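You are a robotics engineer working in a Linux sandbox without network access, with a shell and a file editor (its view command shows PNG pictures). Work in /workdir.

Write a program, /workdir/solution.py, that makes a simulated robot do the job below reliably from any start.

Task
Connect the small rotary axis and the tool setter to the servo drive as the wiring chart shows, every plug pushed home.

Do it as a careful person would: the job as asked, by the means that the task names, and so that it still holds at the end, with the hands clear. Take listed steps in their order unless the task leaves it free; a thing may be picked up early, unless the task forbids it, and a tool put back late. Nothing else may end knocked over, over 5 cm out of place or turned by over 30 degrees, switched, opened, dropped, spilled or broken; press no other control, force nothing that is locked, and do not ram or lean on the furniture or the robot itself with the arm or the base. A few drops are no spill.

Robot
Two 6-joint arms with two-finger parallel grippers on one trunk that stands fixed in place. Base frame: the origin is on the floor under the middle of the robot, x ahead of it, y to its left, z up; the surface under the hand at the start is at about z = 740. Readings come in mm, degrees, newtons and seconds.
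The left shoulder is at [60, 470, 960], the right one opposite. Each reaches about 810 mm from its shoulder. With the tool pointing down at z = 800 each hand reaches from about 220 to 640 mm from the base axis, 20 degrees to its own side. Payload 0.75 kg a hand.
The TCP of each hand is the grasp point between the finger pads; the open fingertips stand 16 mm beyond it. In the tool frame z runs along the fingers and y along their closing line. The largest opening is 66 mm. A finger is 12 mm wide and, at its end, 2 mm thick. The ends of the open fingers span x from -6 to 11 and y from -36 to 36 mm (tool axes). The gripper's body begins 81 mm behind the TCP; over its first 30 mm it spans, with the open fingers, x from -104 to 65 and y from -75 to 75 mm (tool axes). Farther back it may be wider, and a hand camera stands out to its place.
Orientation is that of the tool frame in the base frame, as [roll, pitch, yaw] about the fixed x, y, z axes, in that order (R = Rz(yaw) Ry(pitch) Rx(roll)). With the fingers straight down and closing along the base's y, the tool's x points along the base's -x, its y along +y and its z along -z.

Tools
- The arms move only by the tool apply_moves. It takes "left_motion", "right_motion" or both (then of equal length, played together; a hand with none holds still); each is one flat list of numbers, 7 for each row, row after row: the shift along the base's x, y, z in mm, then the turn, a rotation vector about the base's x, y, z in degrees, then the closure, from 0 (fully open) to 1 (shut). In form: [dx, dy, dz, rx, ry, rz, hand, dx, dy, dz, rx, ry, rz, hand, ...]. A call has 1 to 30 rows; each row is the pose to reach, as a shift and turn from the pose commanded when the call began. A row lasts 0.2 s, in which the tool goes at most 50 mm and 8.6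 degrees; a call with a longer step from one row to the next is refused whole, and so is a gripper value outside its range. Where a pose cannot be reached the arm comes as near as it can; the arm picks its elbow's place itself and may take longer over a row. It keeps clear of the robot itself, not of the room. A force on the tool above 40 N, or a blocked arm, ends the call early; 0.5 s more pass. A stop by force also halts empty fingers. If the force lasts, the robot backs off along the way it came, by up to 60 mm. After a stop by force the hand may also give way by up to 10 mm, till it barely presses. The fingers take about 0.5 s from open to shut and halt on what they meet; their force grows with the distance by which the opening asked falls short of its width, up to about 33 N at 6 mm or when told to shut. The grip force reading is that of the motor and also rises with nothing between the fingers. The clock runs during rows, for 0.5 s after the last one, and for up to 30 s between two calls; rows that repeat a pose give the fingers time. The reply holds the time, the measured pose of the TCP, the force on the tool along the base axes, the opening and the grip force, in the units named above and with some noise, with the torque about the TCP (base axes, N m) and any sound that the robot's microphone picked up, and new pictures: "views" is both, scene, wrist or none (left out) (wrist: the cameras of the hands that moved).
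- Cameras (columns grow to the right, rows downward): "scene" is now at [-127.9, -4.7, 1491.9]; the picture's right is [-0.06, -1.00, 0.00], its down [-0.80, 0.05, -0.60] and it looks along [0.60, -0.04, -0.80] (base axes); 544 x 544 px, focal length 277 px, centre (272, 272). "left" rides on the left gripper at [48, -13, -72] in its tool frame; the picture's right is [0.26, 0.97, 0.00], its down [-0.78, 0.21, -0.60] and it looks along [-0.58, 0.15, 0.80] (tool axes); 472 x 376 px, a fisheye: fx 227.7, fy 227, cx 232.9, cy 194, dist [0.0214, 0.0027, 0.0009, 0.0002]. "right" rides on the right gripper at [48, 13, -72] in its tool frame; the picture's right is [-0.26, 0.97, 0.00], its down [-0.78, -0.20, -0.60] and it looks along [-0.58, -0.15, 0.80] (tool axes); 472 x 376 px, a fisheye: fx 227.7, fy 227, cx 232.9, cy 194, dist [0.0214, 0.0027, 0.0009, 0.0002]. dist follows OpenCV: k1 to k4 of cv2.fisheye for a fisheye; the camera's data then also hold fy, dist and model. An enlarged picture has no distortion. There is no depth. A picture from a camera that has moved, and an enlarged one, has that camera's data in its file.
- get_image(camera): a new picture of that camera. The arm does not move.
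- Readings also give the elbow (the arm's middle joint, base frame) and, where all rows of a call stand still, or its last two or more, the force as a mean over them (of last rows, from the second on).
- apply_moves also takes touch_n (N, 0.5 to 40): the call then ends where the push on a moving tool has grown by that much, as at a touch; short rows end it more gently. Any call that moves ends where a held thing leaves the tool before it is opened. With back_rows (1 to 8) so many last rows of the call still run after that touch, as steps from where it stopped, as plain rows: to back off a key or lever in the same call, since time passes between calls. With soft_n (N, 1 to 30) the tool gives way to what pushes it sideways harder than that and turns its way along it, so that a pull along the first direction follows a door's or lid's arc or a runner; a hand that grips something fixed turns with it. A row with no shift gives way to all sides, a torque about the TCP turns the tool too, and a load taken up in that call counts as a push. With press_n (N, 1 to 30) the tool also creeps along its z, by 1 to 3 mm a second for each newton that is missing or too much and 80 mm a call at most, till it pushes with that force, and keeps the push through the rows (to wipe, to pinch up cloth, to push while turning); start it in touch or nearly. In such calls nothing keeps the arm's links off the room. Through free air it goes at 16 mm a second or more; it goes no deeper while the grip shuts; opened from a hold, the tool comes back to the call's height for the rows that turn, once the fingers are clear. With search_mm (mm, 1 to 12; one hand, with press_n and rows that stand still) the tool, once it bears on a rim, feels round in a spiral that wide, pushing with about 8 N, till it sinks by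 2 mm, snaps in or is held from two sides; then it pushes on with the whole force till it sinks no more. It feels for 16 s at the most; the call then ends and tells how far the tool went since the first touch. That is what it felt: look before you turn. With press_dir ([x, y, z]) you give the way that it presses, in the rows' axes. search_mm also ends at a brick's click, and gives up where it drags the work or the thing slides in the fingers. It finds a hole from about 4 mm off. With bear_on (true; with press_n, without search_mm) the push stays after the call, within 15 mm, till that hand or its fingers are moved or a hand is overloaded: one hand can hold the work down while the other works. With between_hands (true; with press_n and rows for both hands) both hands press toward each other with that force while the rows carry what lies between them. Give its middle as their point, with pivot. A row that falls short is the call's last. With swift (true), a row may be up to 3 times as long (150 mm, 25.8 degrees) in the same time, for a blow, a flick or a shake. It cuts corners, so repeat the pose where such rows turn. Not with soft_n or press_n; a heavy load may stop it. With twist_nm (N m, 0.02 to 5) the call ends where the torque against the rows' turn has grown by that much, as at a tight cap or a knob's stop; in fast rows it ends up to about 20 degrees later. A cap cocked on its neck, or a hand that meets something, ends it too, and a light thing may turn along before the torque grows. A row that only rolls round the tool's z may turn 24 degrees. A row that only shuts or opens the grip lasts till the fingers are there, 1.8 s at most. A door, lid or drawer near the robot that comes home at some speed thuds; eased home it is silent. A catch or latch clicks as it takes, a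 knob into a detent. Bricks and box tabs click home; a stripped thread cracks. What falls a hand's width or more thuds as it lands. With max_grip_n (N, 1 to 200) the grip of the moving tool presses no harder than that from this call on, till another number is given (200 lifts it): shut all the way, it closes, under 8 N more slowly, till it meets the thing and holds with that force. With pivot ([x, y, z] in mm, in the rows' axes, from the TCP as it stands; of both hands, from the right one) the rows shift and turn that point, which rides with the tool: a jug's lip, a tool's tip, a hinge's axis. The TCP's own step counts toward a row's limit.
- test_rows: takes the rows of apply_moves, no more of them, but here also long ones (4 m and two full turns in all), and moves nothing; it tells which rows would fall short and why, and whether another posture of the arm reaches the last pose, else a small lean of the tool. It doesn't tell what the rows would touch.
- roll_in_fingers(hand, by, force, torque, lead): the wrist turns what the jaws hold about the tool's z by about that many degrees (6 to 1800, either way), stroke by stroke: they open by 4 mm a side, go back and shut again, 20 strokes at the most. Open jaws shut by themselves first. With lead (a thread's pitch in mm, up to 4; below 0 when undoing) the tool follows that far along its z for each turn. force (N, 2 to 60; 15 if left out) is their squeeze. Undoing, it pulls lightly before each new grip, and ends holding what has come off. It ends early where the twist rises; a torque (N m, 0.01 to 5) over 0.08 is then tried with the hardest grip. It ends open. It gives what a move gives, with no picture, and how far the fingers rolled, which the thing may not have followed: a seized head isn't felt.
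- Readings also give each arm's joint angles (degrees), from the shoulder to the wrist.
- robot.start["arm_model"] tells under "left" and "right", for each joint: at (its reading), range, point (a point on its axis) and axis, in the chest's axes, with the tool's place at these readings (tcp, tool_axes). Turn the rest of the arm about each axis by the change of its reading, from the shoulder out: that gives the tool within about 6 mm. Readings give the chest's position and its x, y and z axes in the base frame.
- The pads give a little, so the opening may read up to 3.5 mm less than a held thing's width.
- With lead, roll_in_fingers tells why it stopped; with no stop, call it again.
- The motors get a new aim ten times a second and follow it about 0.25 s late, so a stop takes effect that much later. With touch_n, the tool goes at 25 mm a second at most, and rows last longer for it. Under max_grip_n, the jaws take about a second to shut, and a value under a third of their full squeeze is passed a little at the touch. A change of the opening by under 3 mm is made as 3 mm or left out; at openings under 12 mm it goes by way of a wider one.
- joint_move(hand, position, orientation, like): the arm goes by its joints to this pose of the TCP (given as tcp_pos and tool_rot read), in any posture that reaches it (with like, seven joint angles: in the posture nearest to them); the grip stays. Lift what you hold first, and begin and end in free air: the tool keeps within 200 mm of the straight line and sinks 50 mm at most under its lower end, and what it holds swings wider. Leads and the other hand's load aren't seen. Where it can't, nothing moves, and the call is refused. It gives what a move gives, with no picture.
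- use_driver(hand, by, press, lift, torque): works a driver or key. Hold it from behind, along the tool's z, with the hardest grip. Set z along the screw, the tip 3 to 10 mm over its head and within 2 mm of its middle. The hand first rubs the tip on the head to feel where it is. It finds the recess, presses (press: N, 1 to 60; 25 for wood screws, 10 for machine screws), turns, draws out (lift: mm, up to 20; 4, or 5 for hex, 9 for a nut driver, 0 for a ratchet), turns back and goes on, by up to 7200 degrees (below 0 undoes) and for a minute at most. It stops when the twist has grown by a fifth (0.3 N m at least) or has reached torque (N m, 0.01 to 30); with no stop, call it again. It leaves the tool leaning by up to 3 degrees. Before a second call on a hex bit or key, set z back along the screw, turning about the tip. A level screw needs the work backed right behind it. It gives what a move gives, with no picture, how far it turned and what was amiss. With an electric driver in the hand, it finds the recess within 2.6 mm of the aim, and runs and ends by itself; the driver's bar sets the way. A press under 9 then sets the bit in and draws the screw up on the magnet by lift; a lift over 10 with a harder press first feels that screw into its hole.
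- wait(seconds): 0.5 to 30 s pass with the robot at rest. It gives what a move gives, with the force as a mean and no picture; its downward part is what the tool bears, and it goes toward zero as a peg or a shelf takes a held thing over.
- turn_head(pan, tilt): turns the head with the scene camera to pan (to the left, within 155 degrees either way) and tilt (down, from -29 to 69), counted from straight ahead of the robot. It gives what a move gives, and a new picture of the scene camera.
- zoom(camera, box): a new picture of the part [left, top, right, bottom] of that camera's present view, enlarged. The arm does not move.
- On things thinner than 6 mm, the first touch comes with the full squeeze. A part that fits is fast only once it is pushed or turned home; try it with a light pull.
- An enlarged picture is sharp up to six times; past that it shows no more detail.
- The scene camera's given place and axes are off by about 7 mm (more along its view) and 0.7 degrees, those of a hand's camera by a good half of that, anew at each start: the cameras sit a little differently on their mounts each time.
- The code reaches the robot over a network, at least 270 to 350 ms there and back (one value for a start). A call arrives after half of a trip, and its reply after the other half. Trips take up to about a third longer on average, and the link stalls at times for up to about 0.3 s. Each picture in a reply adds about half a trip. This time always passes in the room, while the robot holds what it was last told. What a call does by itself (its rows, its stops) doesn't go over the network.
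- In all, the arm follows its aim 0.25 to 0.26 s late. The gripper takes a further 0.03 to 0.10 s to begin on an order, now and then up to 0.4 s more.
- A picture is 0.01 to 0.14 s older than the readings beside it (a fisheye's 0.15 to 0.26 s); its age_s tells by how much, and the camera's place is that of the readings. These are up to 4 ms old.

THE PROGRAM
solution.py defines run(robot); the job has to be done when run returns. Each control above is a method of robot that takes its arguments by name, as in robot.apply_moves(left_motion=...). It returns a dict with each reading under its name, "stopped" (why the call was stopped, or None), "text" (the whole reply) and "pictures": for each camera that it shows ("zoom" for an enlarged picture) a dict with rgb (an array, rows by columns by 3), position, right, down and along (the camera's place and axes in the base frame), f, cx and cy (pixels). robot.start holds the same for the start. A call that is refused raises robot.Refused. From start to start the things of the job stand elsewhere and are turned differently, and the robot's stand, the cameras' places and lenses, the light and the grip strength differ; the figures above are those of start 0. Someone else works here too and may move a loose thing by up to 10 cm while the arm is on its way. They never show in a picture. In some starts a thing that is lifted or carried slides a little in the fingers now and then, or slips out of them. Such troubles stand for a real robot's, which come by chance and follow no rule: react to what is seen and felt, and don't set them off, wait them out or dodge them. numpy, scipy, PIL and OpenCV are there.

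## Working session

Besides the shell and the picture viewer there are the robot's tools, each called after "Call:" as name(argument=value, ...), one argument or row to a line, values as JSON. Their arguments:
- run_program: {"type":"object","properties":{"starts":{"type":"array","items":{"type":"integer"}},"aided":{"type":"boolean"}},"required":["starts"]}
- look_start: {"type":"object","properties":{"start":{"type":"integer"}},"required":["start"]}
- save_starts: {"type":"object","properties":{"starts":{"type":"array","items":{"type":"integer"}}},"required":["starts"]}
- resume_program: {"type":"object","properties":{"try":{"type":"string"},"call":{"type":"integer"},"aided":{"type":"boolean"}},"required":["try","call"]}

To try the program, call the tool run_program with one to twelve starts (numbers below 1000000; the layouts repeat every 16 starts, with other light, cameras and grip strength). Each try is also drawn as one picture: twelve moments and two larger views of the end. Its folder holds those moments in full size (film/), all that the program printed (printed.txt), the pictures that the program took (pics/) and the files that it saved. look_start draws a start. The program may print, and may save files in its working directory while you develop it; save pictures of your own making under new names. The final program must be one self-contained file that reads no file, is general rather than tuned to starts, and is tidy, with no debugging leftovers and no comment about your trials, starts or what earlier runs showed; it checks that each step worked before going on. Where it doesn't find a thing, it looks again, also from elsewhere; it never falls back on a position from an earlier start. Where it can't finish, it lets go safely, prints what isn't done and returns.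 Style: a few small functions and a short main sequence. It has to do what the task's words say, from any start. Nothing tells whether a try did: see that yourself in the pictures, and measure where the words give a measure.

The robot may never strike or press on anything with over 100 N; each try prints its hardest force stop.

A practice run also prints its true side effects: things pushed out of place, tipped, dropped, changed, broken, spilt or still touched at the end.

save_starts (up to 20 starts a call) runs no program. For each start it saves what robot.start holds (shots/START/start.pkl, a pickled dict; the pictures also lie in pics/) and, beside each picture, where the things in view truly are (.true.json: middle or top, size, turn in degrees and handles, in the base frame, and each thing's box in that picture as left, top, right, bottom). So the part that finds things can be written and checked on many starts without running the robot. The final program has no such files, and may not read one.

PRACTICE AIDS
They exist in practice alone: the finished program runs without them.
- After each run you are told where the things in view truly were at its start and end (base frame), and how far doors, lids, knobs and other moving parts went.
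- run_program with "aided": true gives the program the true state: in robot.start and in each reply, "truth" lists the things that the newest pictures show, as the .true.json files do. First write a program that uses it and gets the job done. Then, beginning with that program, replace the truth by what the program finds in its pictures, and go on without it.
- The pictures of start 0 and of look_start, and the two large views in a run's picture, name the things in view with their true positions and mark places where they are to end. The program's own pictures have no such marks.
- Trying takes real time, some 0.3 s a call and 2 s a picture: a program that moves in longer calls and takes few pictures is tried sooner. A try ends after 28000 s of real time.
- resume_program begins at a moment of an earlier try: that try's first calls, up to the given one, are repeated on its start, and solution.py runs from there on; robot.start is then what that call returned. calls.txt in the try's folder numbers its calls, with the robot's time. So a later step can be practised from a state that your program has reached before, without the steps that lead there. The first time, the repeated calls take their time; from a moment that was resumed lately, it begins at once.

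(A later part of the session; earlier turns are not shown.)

Call:
run_program(
  starts=[212,213,214,215,216,217,218,219,220,221,222,223],
  aided=false,
)

```text
start 212: the program ran to its end; ended at 681 s after 435 calls; force stops 0; side effects: none; picture: runs/063_start212/film.png
truly, at the start (base frame, mm): orange lead middle [332.0, 29.0, 745.0]; orange plug middle [339.0, 270.0, 749.0], turned -6.0 degrees; orange plug middle [334.0, -210.0, 748.0], turned 0.0 degrees; green lead middle [340.0, 131.0, 743.0]; green plug middle [299.0, 369.0, 748.0], turned 11.0 degrees; green plug middle [378.0, -106.0, 748.0], turned 4.0 degrees; blue lead middle [532.0, 2.0, 743.0]; blue plug middle [536.0, 246.0, 748.0], turned -4.0 degrees; blue plug middle [538.0, -241.0, 748.0], turned 0.0 degrees; yellow lead middle [520.0, 238.0, 744.0]; yellow plug middle [508.0, 66.0, 748.0], turned 8.0 degrees
truly, at the end (base frame, mm): orange lead middle [433.0, 15.0, 762.0]; orange plug middle [537.0, 80.0, 788.0], turned -93.0 degrees; orange plug middle [537.0, -110.0, 789.0], turned 86.0 degrees; green lead middle [447.0, 10.0, 768.0]; green plug middle [537.0, 187.0, 789.0], turned -96.0 degrees; green plug middle [537.0, -164.0, 789.0], turned 85.0 degrees; blue lead middle [421.0, 30.0, 756.0]; blue plug middle [536.0, 133.0, 788.0], turned -87.0 degrees; blue plug middle [537.0, -56.0, 788.0], turned 88.0 degrees; yellow lead middle [478.0, 301.0, 755.0]; yellow plug middle [537.0, 241.0, 789.0], turned 89.0 degrees; stepped top jaw middle [393.0, 595.0, 760.0], turned 3.0 degrees; rest pad middle [427.0, -577.0, 761.0], turned -90.0 degrees; heel post middle [427.0, -619.0, 771.0], turned -90.0 degrees; locating pin middle [473.0, -577.0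, 769.0], turned -90.0 degrees; stepped top jaw middle [478.0, 595.0, 760.0], turned -4.0 degrees
a plug was not carried freely: stopped in row 6 (left hand): the held thing left the tool; the commanded pose is now the measured one
a plug was not carried freely: stopped in row 5 (left hand): the held thing left the tool; the commanded pose is now the measured one
All seven plugs are home.

start 213: the program ran to its end; ended at 569 s after 360 calls; force stops 0; side effects: none; picture: runs/063_start213/film.png
truly, at the start (base frame, mm): orange lead middle [293.0, 72.0, 743.0]; orange plug middle [298.0, 314.0, 748.0], turned -1.0 degrees; orange plug middle [289.0, -171.0, 748.0], turned -1.0 degrees; green lead middle [382.0, -26.0, 743.0]; green plug middle [327.0, 210.0, 748.0], turned 13.0 degrees; green plug middle [436.0, -263.0, 748.0], turned 13.0 degrees; blue lead middle [480.0, -102.0, 743.0]; blue plug middle [488.0, 140.0, 748.0], turned -2.0 degrees; blue plug middle [472.0, -345.0, 748.0], turned -2.0 degrees; yellow lead middle [446.0, 180.0, 744.0]; yellow plug middle [435.0, 17.0, 748.0], turned -4.0 degrees; wiring chart middle [728.0, -12.0, 873.0], turned -87.0 degrees
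truly, at the end (base frame, mm): orange lead middle [367.0, -133.0, 759.0]; orange plug middle [487.0, -21.0, 788.0], turned -90.0 degrees; orange plug middle [487.0, -210.0, 788.0], turned 88.0 degrees; green lead middle [402.0, -86.0, 759.0]; green plug middle [487.0, 87.0, 788.0], turned -88.0 degrees; green plug middle [486.0, -264.0, 788.0], turned 90.0 degrees; blue lead middle [386.0, -62.0, 760.0]; blue plug middle [487.0, 33.0, 788.0], turned -90.0 degrees; blue plug middle [487.0, -156.0, 789.0], turned 86.0 degrees; yellow lead middle [437.0, 224.0, 754.0]; yellow plug middle [487.0, 141.0, 789.0], turned 88.0 degrees; stepped top jaw middle [343.0, 495.0, 760.0], turned 3.0 degrees; master jaw middle [335.0, 580.0, 759.0], turned -6.0 degrees; stepped top jaw middle [428.0, 495.0, 760.0], turned -4.0 degrees; master jaw middle [420.0, 580.0, 759.0], turned 7.0 degrees; rest pad middle [377.0, -677.0, 761.0], turned -90.0 degrees
All seven plugs are home.

start 214: the program ran to its end; ended at 578 s after 369 calls; force stops 0; side effects: none; picture: runs/063_start214/film.png
truly, at the start (base frame, mm): orange lead middle [261.0, 52.0, 743.0]; orange plug middle [271.0, 294.0, 748.0], turned -2.0 degrees; orange plug middle [250.0, -190.0, 748.0], turned -2.0 degrees; green lead middle [406.0, 123.0, 744.0]; green plug middle [374.0, 355.0, 748.0], turned 11.0 degrees; green plug middle [467.0, -96.0, 748.0], turned 22.0 degrees; blue lead middle [418.0, -38.0, 744.0]; blue plug middle [385.0, 188.0, 748.0], turned -18.0 degrees; blue plug middle [472.0, -269.0, 748.0], turned 11.0 degrees; yellow lead middle [454.0, 250.0, 744.0]; yellow plug middle [490.0, 102.0, 748.0], turned 23.0 degrees; wiring chart middle [735.0, 8.0, 873.0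], turned -89.0 degrees
truly, at the end (base frame, mm): orange lead middle [367.0, -77.0, 760.0]; orange plug middle [486.0, 30.0, 789.0], turned -96.0 degrees; orange plug middle [487.0, -160.0, 789.0], turned 80.0 degrees; green lead middle [406.0, -39.0, 761.0]; green plug middle [487.0, 137.0, 789.0], turned -94.0 degrees; green plug middle [487.0, -214.0, 789.0], turned 88.0 degrees; blue lead middle [401.0, 5.0, 761.0]; blue plug middle [487.0, 83.0, 789.0], turned -94.0 degrees; blue plug middle [487.0, -106.0, 789.0], turned 83.0 degrees; yellow lead middle [440.0, 279.0, 756.0]; yellow plug middle [487.0, 190.0, 789.0], turned 83.0 degrees; stepped top jaw middle [343.0, 545.0, 760.0], turned 3.0 degrees; rest pad middle [377.0, -627.0, 761.0], turned -90.0 degrees; locating pin middle [423.0, -627.0, 769.0], turned -90.0 degrees; heel post middle [377.0, -669.0, 771.0], turned -90.0 degrees; stepped top jaw middle [428.0, 545.0, 760.0], turned -4.0 degrees
All seven plugs are home.

start 215: the program ran to its end; ended at 934 s after 575 calls; force stops 0; side effects: none; picture: runs/063_start215/film.png
truly, at the start (base frame, mm): orange lead middle [250.0, -103.0, 743.0]; orange plug middle [240.0, 139.0, 748.0], turned 2.0 degrees; orange plug middle [260.0, -345.0, 748.0], turned 2.0 degrees; green lead middle [451.0, -101.0, 743.0]; green plug middle [471.0, 141.0, 748.0], turned -5.0 degrees; green plug middle [430.0, -343.0, 748.0], turned -5.0 degrees; blue lead middle [352.0, -70.0, 743.0]; blue plug middle [316.0, 170.0, 748.0], turned 8.0 degrees; blue plug middle [388.0, -310.0, 748.0], turned 8.0 degrees; yellow lead middle [449.0, 120.0, 744.0]; yellow plug middle [433.0, -47.0, 748.0], turned -1.0 degrees; wiring chart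 middle [727.0, -32.0, 873.0], turned -93.0 degrees
truly, at the end (base frame, mm): orange lead middle [365.0, -174.0, 759.0]; orange plug middle [487.0, -70.0, 788.0], turned -92.0 degrees; orange plug middle [486.0, -260.0, 788.0], turned 99.0 degrees; green lead middle [414.0, -137.0, 763.0]; green plug middle [486.0, 38.0, 789.0], turned 99.0 degrees; green plug middle [487.0, -314.0, 788.0], turned 86.0 degrees; blue lead middle [402.0, -68.0, 761.0]; blue plug middle [487.0, -16.0, 788.0], turned -92.0 degrees; blue plug middle [487.0, -206.0, 788.0], turned 91.0 degrees; yellow lead middle [435.0, 175.0, 754.0]; yellow plug middle [487.0, 92.0, 789.0], turned 84.0 degrees; stepped top jaw middle [343.0, 445.0, 760.0], turned 3.0 degrees; master jaw middle [335.0, 530.0, 759.0], turned -6.0 degrees; stepped top jaw middle [428.0, 445.0, 760.0], turned -4.0 degrees; master jaw middle [420.0, 530.0, 759.0], turned 7.0 degrees; stepped top jaw middle [513.0, 445.0, 760.0], turned 9.0 degrees
the left hand did not get a grip
the green plug is not where it was
All seven plugs are home.

start 216: the program ran to its end; ended at 487 s after 292 calls; force stops 0; side effects: none; picture: runs/063_start216/film.png
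truly, at the start (base frame, mm): orange lead middle [277.0, 121.0, 743.0]; orange plug middle [265.0, 363.0, 748.0], turned 3.0 degrees; orange plug middle [288.0, -121.0, 748.0], turned 2.0 degrees; green lead middle [291.0, 13.0, 744.0]; green plug middle [327.0, 250.0, 748.0], turned -9.0 degrees; green plug middle [249.0, -225.0, 748.0], turned -6.0 degrees; blue lead middle [356.0, -28.0, 743.0]; blue plug middle [373.0, 214.0, 748.0], turned -4.0 degrees; blue plug middle [339.0, -270.0, 748.0], turned -4.0 degrees; yellow lead middle [462.0, 220.0, 744.0]; yellow plug middle [464.0, 55.0, 748.0], turned -6.0 degrees; wiring chart middle [731.0, -3.0, 873.0], turned -91.0 degrees
truly, at the end (base frame, mm): orange lead middle [368.0, -66.0, 760.0]; orange plug middle [487.0, 29.0, 789.0], turned -98.0 degrees; orange plug middle [487.0, -160.0, 789.0], turned 84.0 degrees; green lead middle [400.0, -42.0, 766.0]; green plug middle [487.0, 137.0, 788.0], turned -92.0 degrees; green plug middle [487.0, -214.0, 789.0], turned 82.0 degrees; blue lead middle [369.0, -25.0, 756.0]; blue plug middle [487.0, 83.0, 788.0], turned -97.0 degrees; blue plug middle [487.0, -106.0, 788.0], turned 88.0 degrees; yellow lead middle [434.0, 272.0, 755.0]; yellow plug middle [487.0, 191.0, 789.0], turned 89.0 degrees; stepped top jaw middle [343.0, 545.0, 760.0], turned 3.0 degrees; rest pad middle [377.0, -627.0, 761.0], turned -90.0 degrees; locating pin middle [423.0, -627.0, 769.0], turned -90.0 degrees; heel post middle [377.0, -669.0, 771.0], turned -90.0 degrees; stepped top jaw middle [428.0, 545.0, 760.0], turned -4.0 degrees
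All seven plugs are home.

start 217: the program ran to its end; ended at 586 s after 353 calls; force stops 0; side effects: none; picture: runs/063_start217/film.png
truly, at the start (base frame, mm): orange lead middle [261.0, 28.0, 743.0]; orange plug middle [272.0, 270.0, 748.0], turned -3.0 degrees; orange plug middle [250.0, -214.0, 748.0], turned -3.0 degrees; green lead middle [404.0, 100.0, 744.0]; green plug middle [359.0, 333.0, 748.0], turned 18.0 degrees; green plug middle [456.0, -130.0, 748.0], turned 12.0 degrees; blue lead middle [414.0, -4.0, 743.0]; blue plug middle [407.0, 232.0, 748.0], turned 8.0 degrees; blue plug middle [399.0, -242.0, 748.0], turned 0.0 degrees; yellow lead middle [467.0, 194.0, 744.0]; yellow plug middle [448.0, 23.0, 748.0], turned -6.0 degrees; wiring chart middle [730.0, 70.0, 873.0], turned -92.0 degrees
truly, at the end (base frame, mm): orange lead middle [365.0, -79.0, 759.0]; orange plug middle [487.0, 29.0, 788.0], turned -91.0 degrees; orange plug middle [486.0, -160.0, 787.0], turned -140.0 degrees; green lead middle [409.0, -44.0, 759.0]; green plug middle [486.0, 137.0, 789.0], turned -96.0 degrees; green plug middle [487.0, -214.0, 788.0], turned 91.0 degrees; blue lead middle [370.0, -33.0, 761.0]; blue plug middle [487.0, 83.0, 788.0], turned -90.0 degrees; blue plug middle [487.0, -106.0, 789.0], turned 79.0 degrees; yellow lead middle [442.0, 239.0, 752.0]; yellow plug middle [487.0, 191.0, 787.0], turned 96.0 degrees; stepped top jaw middle [343.0, 545.0, 760.0], turned 3.0 degrees; stepped top jaw middle [428.0, 545.0, 760.0], turned -4.0 degrees; rest pad middle [377.0, -627.0, 761.0], turned -90.0 degrees; master jaw middle [335.0, 630.0, 759.0], turned -6.0 degrees; heel post middle [377.0, -669.0, 771.0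], turned -90.0 degrees
All seven plugs are home.

start 218: the program ran to its end; ended at 585 s after 351 calls; force stops 0; side effects: none; picture: runs/063_start218/film.png
truly, at the start (base frame, mm): orange lead middle [322.0, 172.0, 743.0]; orange plug middle [389.0, 405.0, 748.0], turned -16.0 degrees; orange plug middle [257.0, -61.0, 748.0], turned -15.0 degrees; green lead middle [326.0, 77.0, 744.0]; green plug middle [323.0, 318.0, 748.0], turned 8.0 degrees; green plug middle [321.0, -165.0, 748.0], turned 0.0 degrees; blue lead middle [418.0, 35.0, 743.0]; blue plug middle [456.0, 275.0, 748.0], turned -9.0 degrees; blue plug middle [381.0, -205.0, 748.0], turned -9.0 degrees; yellow lead middle [463.0, 261.0, 747.0]; yellow plug middle [480.0, 96.0, 748.0], turned 7.0 degrees; wiring chart middle [719.0, 60.0, 873.0], turned -91.0 degrees
truly, at the end (base frame, mm): orange lead middle [366.0, -28.0, 761.0]; orange plug middle [487.0, 79.0, 789.0], turned -97.0 degrees; orange plug middle [487.0, -110.0, 789.0], turned -63.0 degrees; green lead middle [400.0, 9.0, 766.0]; green plug middle [486.0, 187.0, 788.0], turned -92.0 degrees; green plug middle [487.0, -164.0, 787.0], turned 97.0 degrees; blue lead middle [370.0, 23.0, 757.0]; blue plug middle [487.0, 133.0, 788.0], turned -92.0 degrees; blue plug middle [487.0, -56.0, 789.0], turned 87.0 degrees; yellow lead middle [430.0, 319.0, 759.0]; yellow plug middle [486.0, 241.0, 789.0], turned 83.0 degrees; rest pad middle [377.0, -577.0, 761.0], turned -90.0 degrees; heel post middle [377.0, -619.0, 771.0], turned -90.0 degrees; locating pin middle [423.0, -577.0, 769.0], turned -90.0 degrees; stepped top jaw middle [343.0, 595.0, 760.0], turned 3.0 degrees; pin holder middle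 [400.0, -640.0, 748.0], turned -90.0 degrees
All seven plugs are home.

start 219: the program ran to its end; ended at 679 s after 426 calls; force stops 0; side effects: none; picture: runs/063_start219/film.png
truly, at the start (base frame, mm): orange lead middle [347.0, 172.0, 743.0]; orange plug middle [340.0, 414.0, 748.0], turned 2.0 degrees; orange plug middle [354.0, -71.0, 748.0], turned 2.0 degrees; green lead middle [479.0, 166.0, 743.0]; green plug middle [469.0, 407.0, 748.0], turned 3.0 degrees; green plug middle [497.0, -73.0, 748.0], turned 8.0 degrees; blue lead middle [437.0, 76.0, 743.0]; blue plug middle [371.0, 311.0, 748.0], turned 16.0 degrees; blue plug middle [503.0, -159.0, 748.0], turned 20.0 degrees; yellow lead middle [509.0, 273.0, 747.0]; yellow plug middle [542.0, 116.0, 748.0], turned 15.0 degrees
truly, at the end (base frame, mm): orange lead middle [417.0, -29.0, 759.0]; orange plug middle [537.0, 79.0, 788.0], turned -91.0 degrees; orange plug middle [537.0, -110.0, 788.0], turned 90.0 degrees; green lead middle [454.0, 11.0, 761.0]; green plug middle [537.0, 187.0, 789.0], turned -93.0 degrees; green plug middle [537.0, -164.0, 789.0], turned -86.0 degrees; blue lead middle [421.0, 52.0, 760.0]; blue plug middle [537.0, 133.0, 788.0], turned -91.0 degrees; blue plug middle [537.0, -56.0, 789.0], turned 79.0 degrees; yellow lead middle [480.0, 319.0, 756.0]; yellow plug middle [536.0, 241.0, 789.0], turned 86.0 degrees; stepped top jaw middle [393.0, 595.0, 760.0], turned 3.0 degrees; rest pad middle [427.0, -577.0, 761.0], turned -90.0 degrees; heel post middle [427.0, -619.0, 771.0], turned -90.0 degrees; stepped top jaw middle [478.0, 595.0, 760.0], turned -4.0 degrees; master jaw middle [385.0, 680.0, 759.0], turned -6.0 degrees
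a plug was not carried freely: stopped in row 5 (left hand): the held thing left the tool; the commanded pose is now the measured one
All seven plugs are home.

start 220: the program ran to its end; ended at 569 s after 353 calls; force stops 0; side effects: none; picture: runs/063_start220/film.png
truly, at the start (base frame, mm): orange lead middle [242.0, 50.0, 743.0]; orange plug middle [239.0, 293.0, 748.0], turned 1.0 degrees; orange plug middle [245.0, -192.0, 748.0], turned 1.0 degrees; green lead middle [354.0, 156.0, 743.0]; green plug middle [369.0, 396.0, 748.0], turned -4.0 degrees; green plug middle [333.0, -84.0, 748.0], turned -4.0 degrees; blue lead middle [360.0, 70.0, 744.0]; blue plug middle [318.0, 307.0, 748.0], turned 11.0 degrees; blue plug middle [397.0, -168.0, 748.0], turned 10.0 degrees; yellow lead middle [470.0, 265.0, 744.0]; yellow plug middle [482.0, 99.0, 748.0], turned -2.0 degrees; wiring chart middle [730.0, 81.0, 873.0], turned -88.0 degrees
truly, at the end (base frame, mm): orange lead middle [366.0, -23.0, 759.0]; orange plug middle [487.0, 79.0, 788.0], turned -90.0 degrees; orange plug middle [486.0, -110.0, 788.0], turned 89.0 degrees; green lead middle [402.0, 9.0, 768.0]; green plug middle [486.0, 188.0, 789.0], turned -98.0 degrees; green plug middle [487.0, -164.0, 789.0], turned 84.0 degrees; blue lead middle [368.0, 26.0, 756.0]; blue plug middle [487.0, 133.0, 789.0], turned -95.0 degrees; blue plug middle [487.0, -56.0, 787.0], turned 94.0 degrees; yellow lead middle [435.0, 322.0, 754.0]; yellow plug middle [487.0, 241.0, 789.0], turned 86.0 degrees; rest pad middle [377.0, -577.0, 761.0], turned -90.0 degrees; stepped top jaw middle [343.0, 595.0, 760.0], turned 3.0 degrees; heel post middle [377.0, -619.0, 771.0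], turned -90.0 degrees; locating pin middle [423.0, -577.0, 769.0], turned -90.0 degrees; stepped top jaw middle [428.0, 595.0, 760.0], turned -4.0 degrees
All seven plugs are home.

start 221: the program ran to its end; ended at 660 s after 429 calls; force stops 0; side effects: none; picture: runs/063_start221/film.png
truly, at the start (base frame, mm): orange lead middle [370.0, 92.0, 744.0]; orange plug middle [367.0, 327.0, 748.0], turned 4.0 degrees; orange plug middle [389.0, -137.0, 748.0], turned 5.0 degrees; green lead middle [314.0, 94.0, 743.0]; green plug middle [319.0, 336.0, 748.0], turned -1.0 degrees; green plug middle [310.0, -149.0, 748.0], turned -1.0 degrees; blue lead middle [358.0, 8.0, 744.0]; blue plug middle [363.0, 245.0, 748.0], turned 0.0 degrees; blue plug middle [350.0, -230.0, 748.0], turned 2.0 degrees; yellow lead middle [406.0, 236.0, 745.0]; yellow plug middle [416.0, 75.0, 748.0], turned 1.0 degrees; wiring chart middle [679.0, 10.0, 873.0], turned -90.0 degrees
truly, at the end (base frame, mm): orange lead middle [343.0, -29.0, 759.0]; orange plug middle [437.0, 30.0, 788.0], turned -93.0 degrees; orange plug middle [437.0, -160.0, 788.0], turned 92.0 degrees; green lead middle [353.0, -36.0, 764.0]; green plug middle [437.0, 138.0, 789.0], turned -96.0 degrees; green plug middle [436.0, -214.0, 788.0], turned 88.0 degrees; blue lead middle [356.0, 14.0, 760.0]; blue plug middle [437.0, 84.0, 789.0], turned 84.0 degrees; blue plug middle [437.0, -106.0, 788.0], turned -93.0 degrees; yellow lead middle [384.0, 262.0, 755.0]; yellow plug middle [437.0, 191.0, 788.0], turned 90.0 degrees; stepped top jaw middle [293.0, 545.0, 760.0], turned 3.0 degrees; stepped top jaw middle [378.0, 545.0, 760.0], turned -4.0 degrees; master jaw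 middle [285.0, 630.0, 759.0], turned -6.0 degrees; rest pad middle [327.0, -627.0, 761.0], turned -90.0 degrees; master jaw middle [370.0, 630.0, 759.0], turned 7.0 degrees
All seven plugs are home.

start 222: the program ran to its end; ended at 576 s after 365 calls; force stops 0; side effects: none; picture: runs/063_start222/film.png
truly, at the start (base frame, mm): orange lead middle [291.0, -5.0, 743.0]; orange plug middle [339.0, 233.0, 748.0], turned -11.0 degrees; orange plug middle [244.0, -243.0, 748.0], turned -11.0 degrees; green lead middle [372.0, -6.0, 743.0]; green plug middle [409.0, 232.0, 748.0], turned -6.0 degrees; green plug middle [329.0, -243.0, 748.0], turned -9.0 degrees; blue lead middle [371.0, -114.0, 744.0]; blue plug middle [369.0, 124.0, 748.0], turned -6.0 degrees; blue plug middle [364.0, -355.0, 748.0], turned 0.0 degrees; yellow lead middle [443.0, 143.0, 744.0]; yellow plug middle [435.0, -14.0, 748.0], turned -7.0 degrees
truly, at the end (base frame, mm): orange lead middle [368.0, -148.0, 757.0]; orange plug middle [487.0, -70.0, 787.0], turned -91.0 degrees; orange plug middle [487.0, -260.0, 788.0], turned 67.0 degrees; green lead middle [406.0, -139.0, 771.0]; green plug middle [487.0, 37.0, 789.0], turned 91.0 degrees; green plug middle [487.0, -314.0, 788.0], turned 89.0 degrees; blue lead middle [385.0, -116.0, 759.0]; blue plug middle [487.0, -17.0, 789.0], turned -91.0 degrees; blue plug middle [487.0, -206.0, 789.0], turned 85.0 degrees; yellow lead middle [436.0, 175.0, 750.0]; yellow plug middle [486.0, 91.0, 787.0], turned 93.0 degrees; stepped top jaw middle [343.0, 445.0, 760.0], turned 3.0 degrees; master jaw middle [335.0, 530.0, 759.0], turned -6.0 degrees; stepped top jaw middle [428.0, 445.0, 760.0], turned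 -4.0 degrees; master jaw middle [420.0, 530.0, 759.0], turned 7.0 degrees; stepped top jaw middle [513.0, 445.0, 760.0], turned 9.0 degrees
All seven plugs are home.

start 223: the program ran to its end; ended at 675 s after 416 calls; force stops 0; side effects: none; picture: runs/063_start223/film.png
truly, at the start (base frame, mm): orange lead middle [341.0, 65.0, 743.0]; orange plug middle [346.0, 307.0, 748.0], turned -1.0 degrees; orange plug middle [336.0, -178.0, 748.0], turned -1.0 degrees; green lead middle [493.0, 181.0, 743.0]; green plug middle [476.0, 422.0, 748.0], turned 4.0 degrees; green plug middle [507.0, -61.0, 748.0], turned 6.0 degrees; blue lead middle [501.0, -6.0, 744.0]; blue plug middle [458.0, 227.0, 748.0], turned 5.0 degrees; blue plug middle [541.0, -241.0, 748.0], turned 10.0 degrees; yellow lead middle [533.0, 243.0, 744.0]; yellow plug middle [545.0, 72.0, 748.0], turned 0.0 degrees
truly, at the end (base frame, mm): orange lead middle [416.0, -29.0, 758.0]; orange plug middle [537.0, 79.0, 788.0], turned -85.0 degrees; orange plug middle [537.0, -110.0, 788.0], turned 91.0 degrees; green lead middle [457.0, 14.0, 759.0]; green plug middle [537.0, 187.0, 789.0], turned -91.0 degrees; green plug middle [537.0, -164.0, 788.0], turned -90.0 degrees; blue lead middle [453.0, 57.0, 760.0]; blue plug middle [537.0, 133.0, 788.0], turned -92.0 degrees; blue plug middle [537.0, -56.0, 787.0], turned 100.0 degrees; yellow lead middle [478.0, 308.0, 756.0]; yellow plug middle [537.0, 241.0, 789.0], turned 84.0 degrees; rest pad middle [427.0, -577.0, 761.0], turned -90.0 degrees; heel post middle [427.0, -619.0, 771.0], turned -90.0 degrees; locating pin middle [473.0, -577.0, 769.0], turned -90.0 degrees; stepped top jaw middle [393.0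, 595.0, 760.0], turned 3.0 degrees; pin holder middle [450.0, -640.0, 748.0], turned -90.0 degrees
the left hand did not get a grip
All seven plugs are home.
```

```bash
cd /workdir; cmp solution.py dev/final_063.py && echo same; wc -l solution.py; ls runs | tail -14
```

```text
same
1324 solution.py
062_start84
062_start96
063_start212
063_start213
063_start214
063_start215
063_start216
063_start217
063_start218
063_start219
063_start220
063_start221
063_start222
063_start223
```

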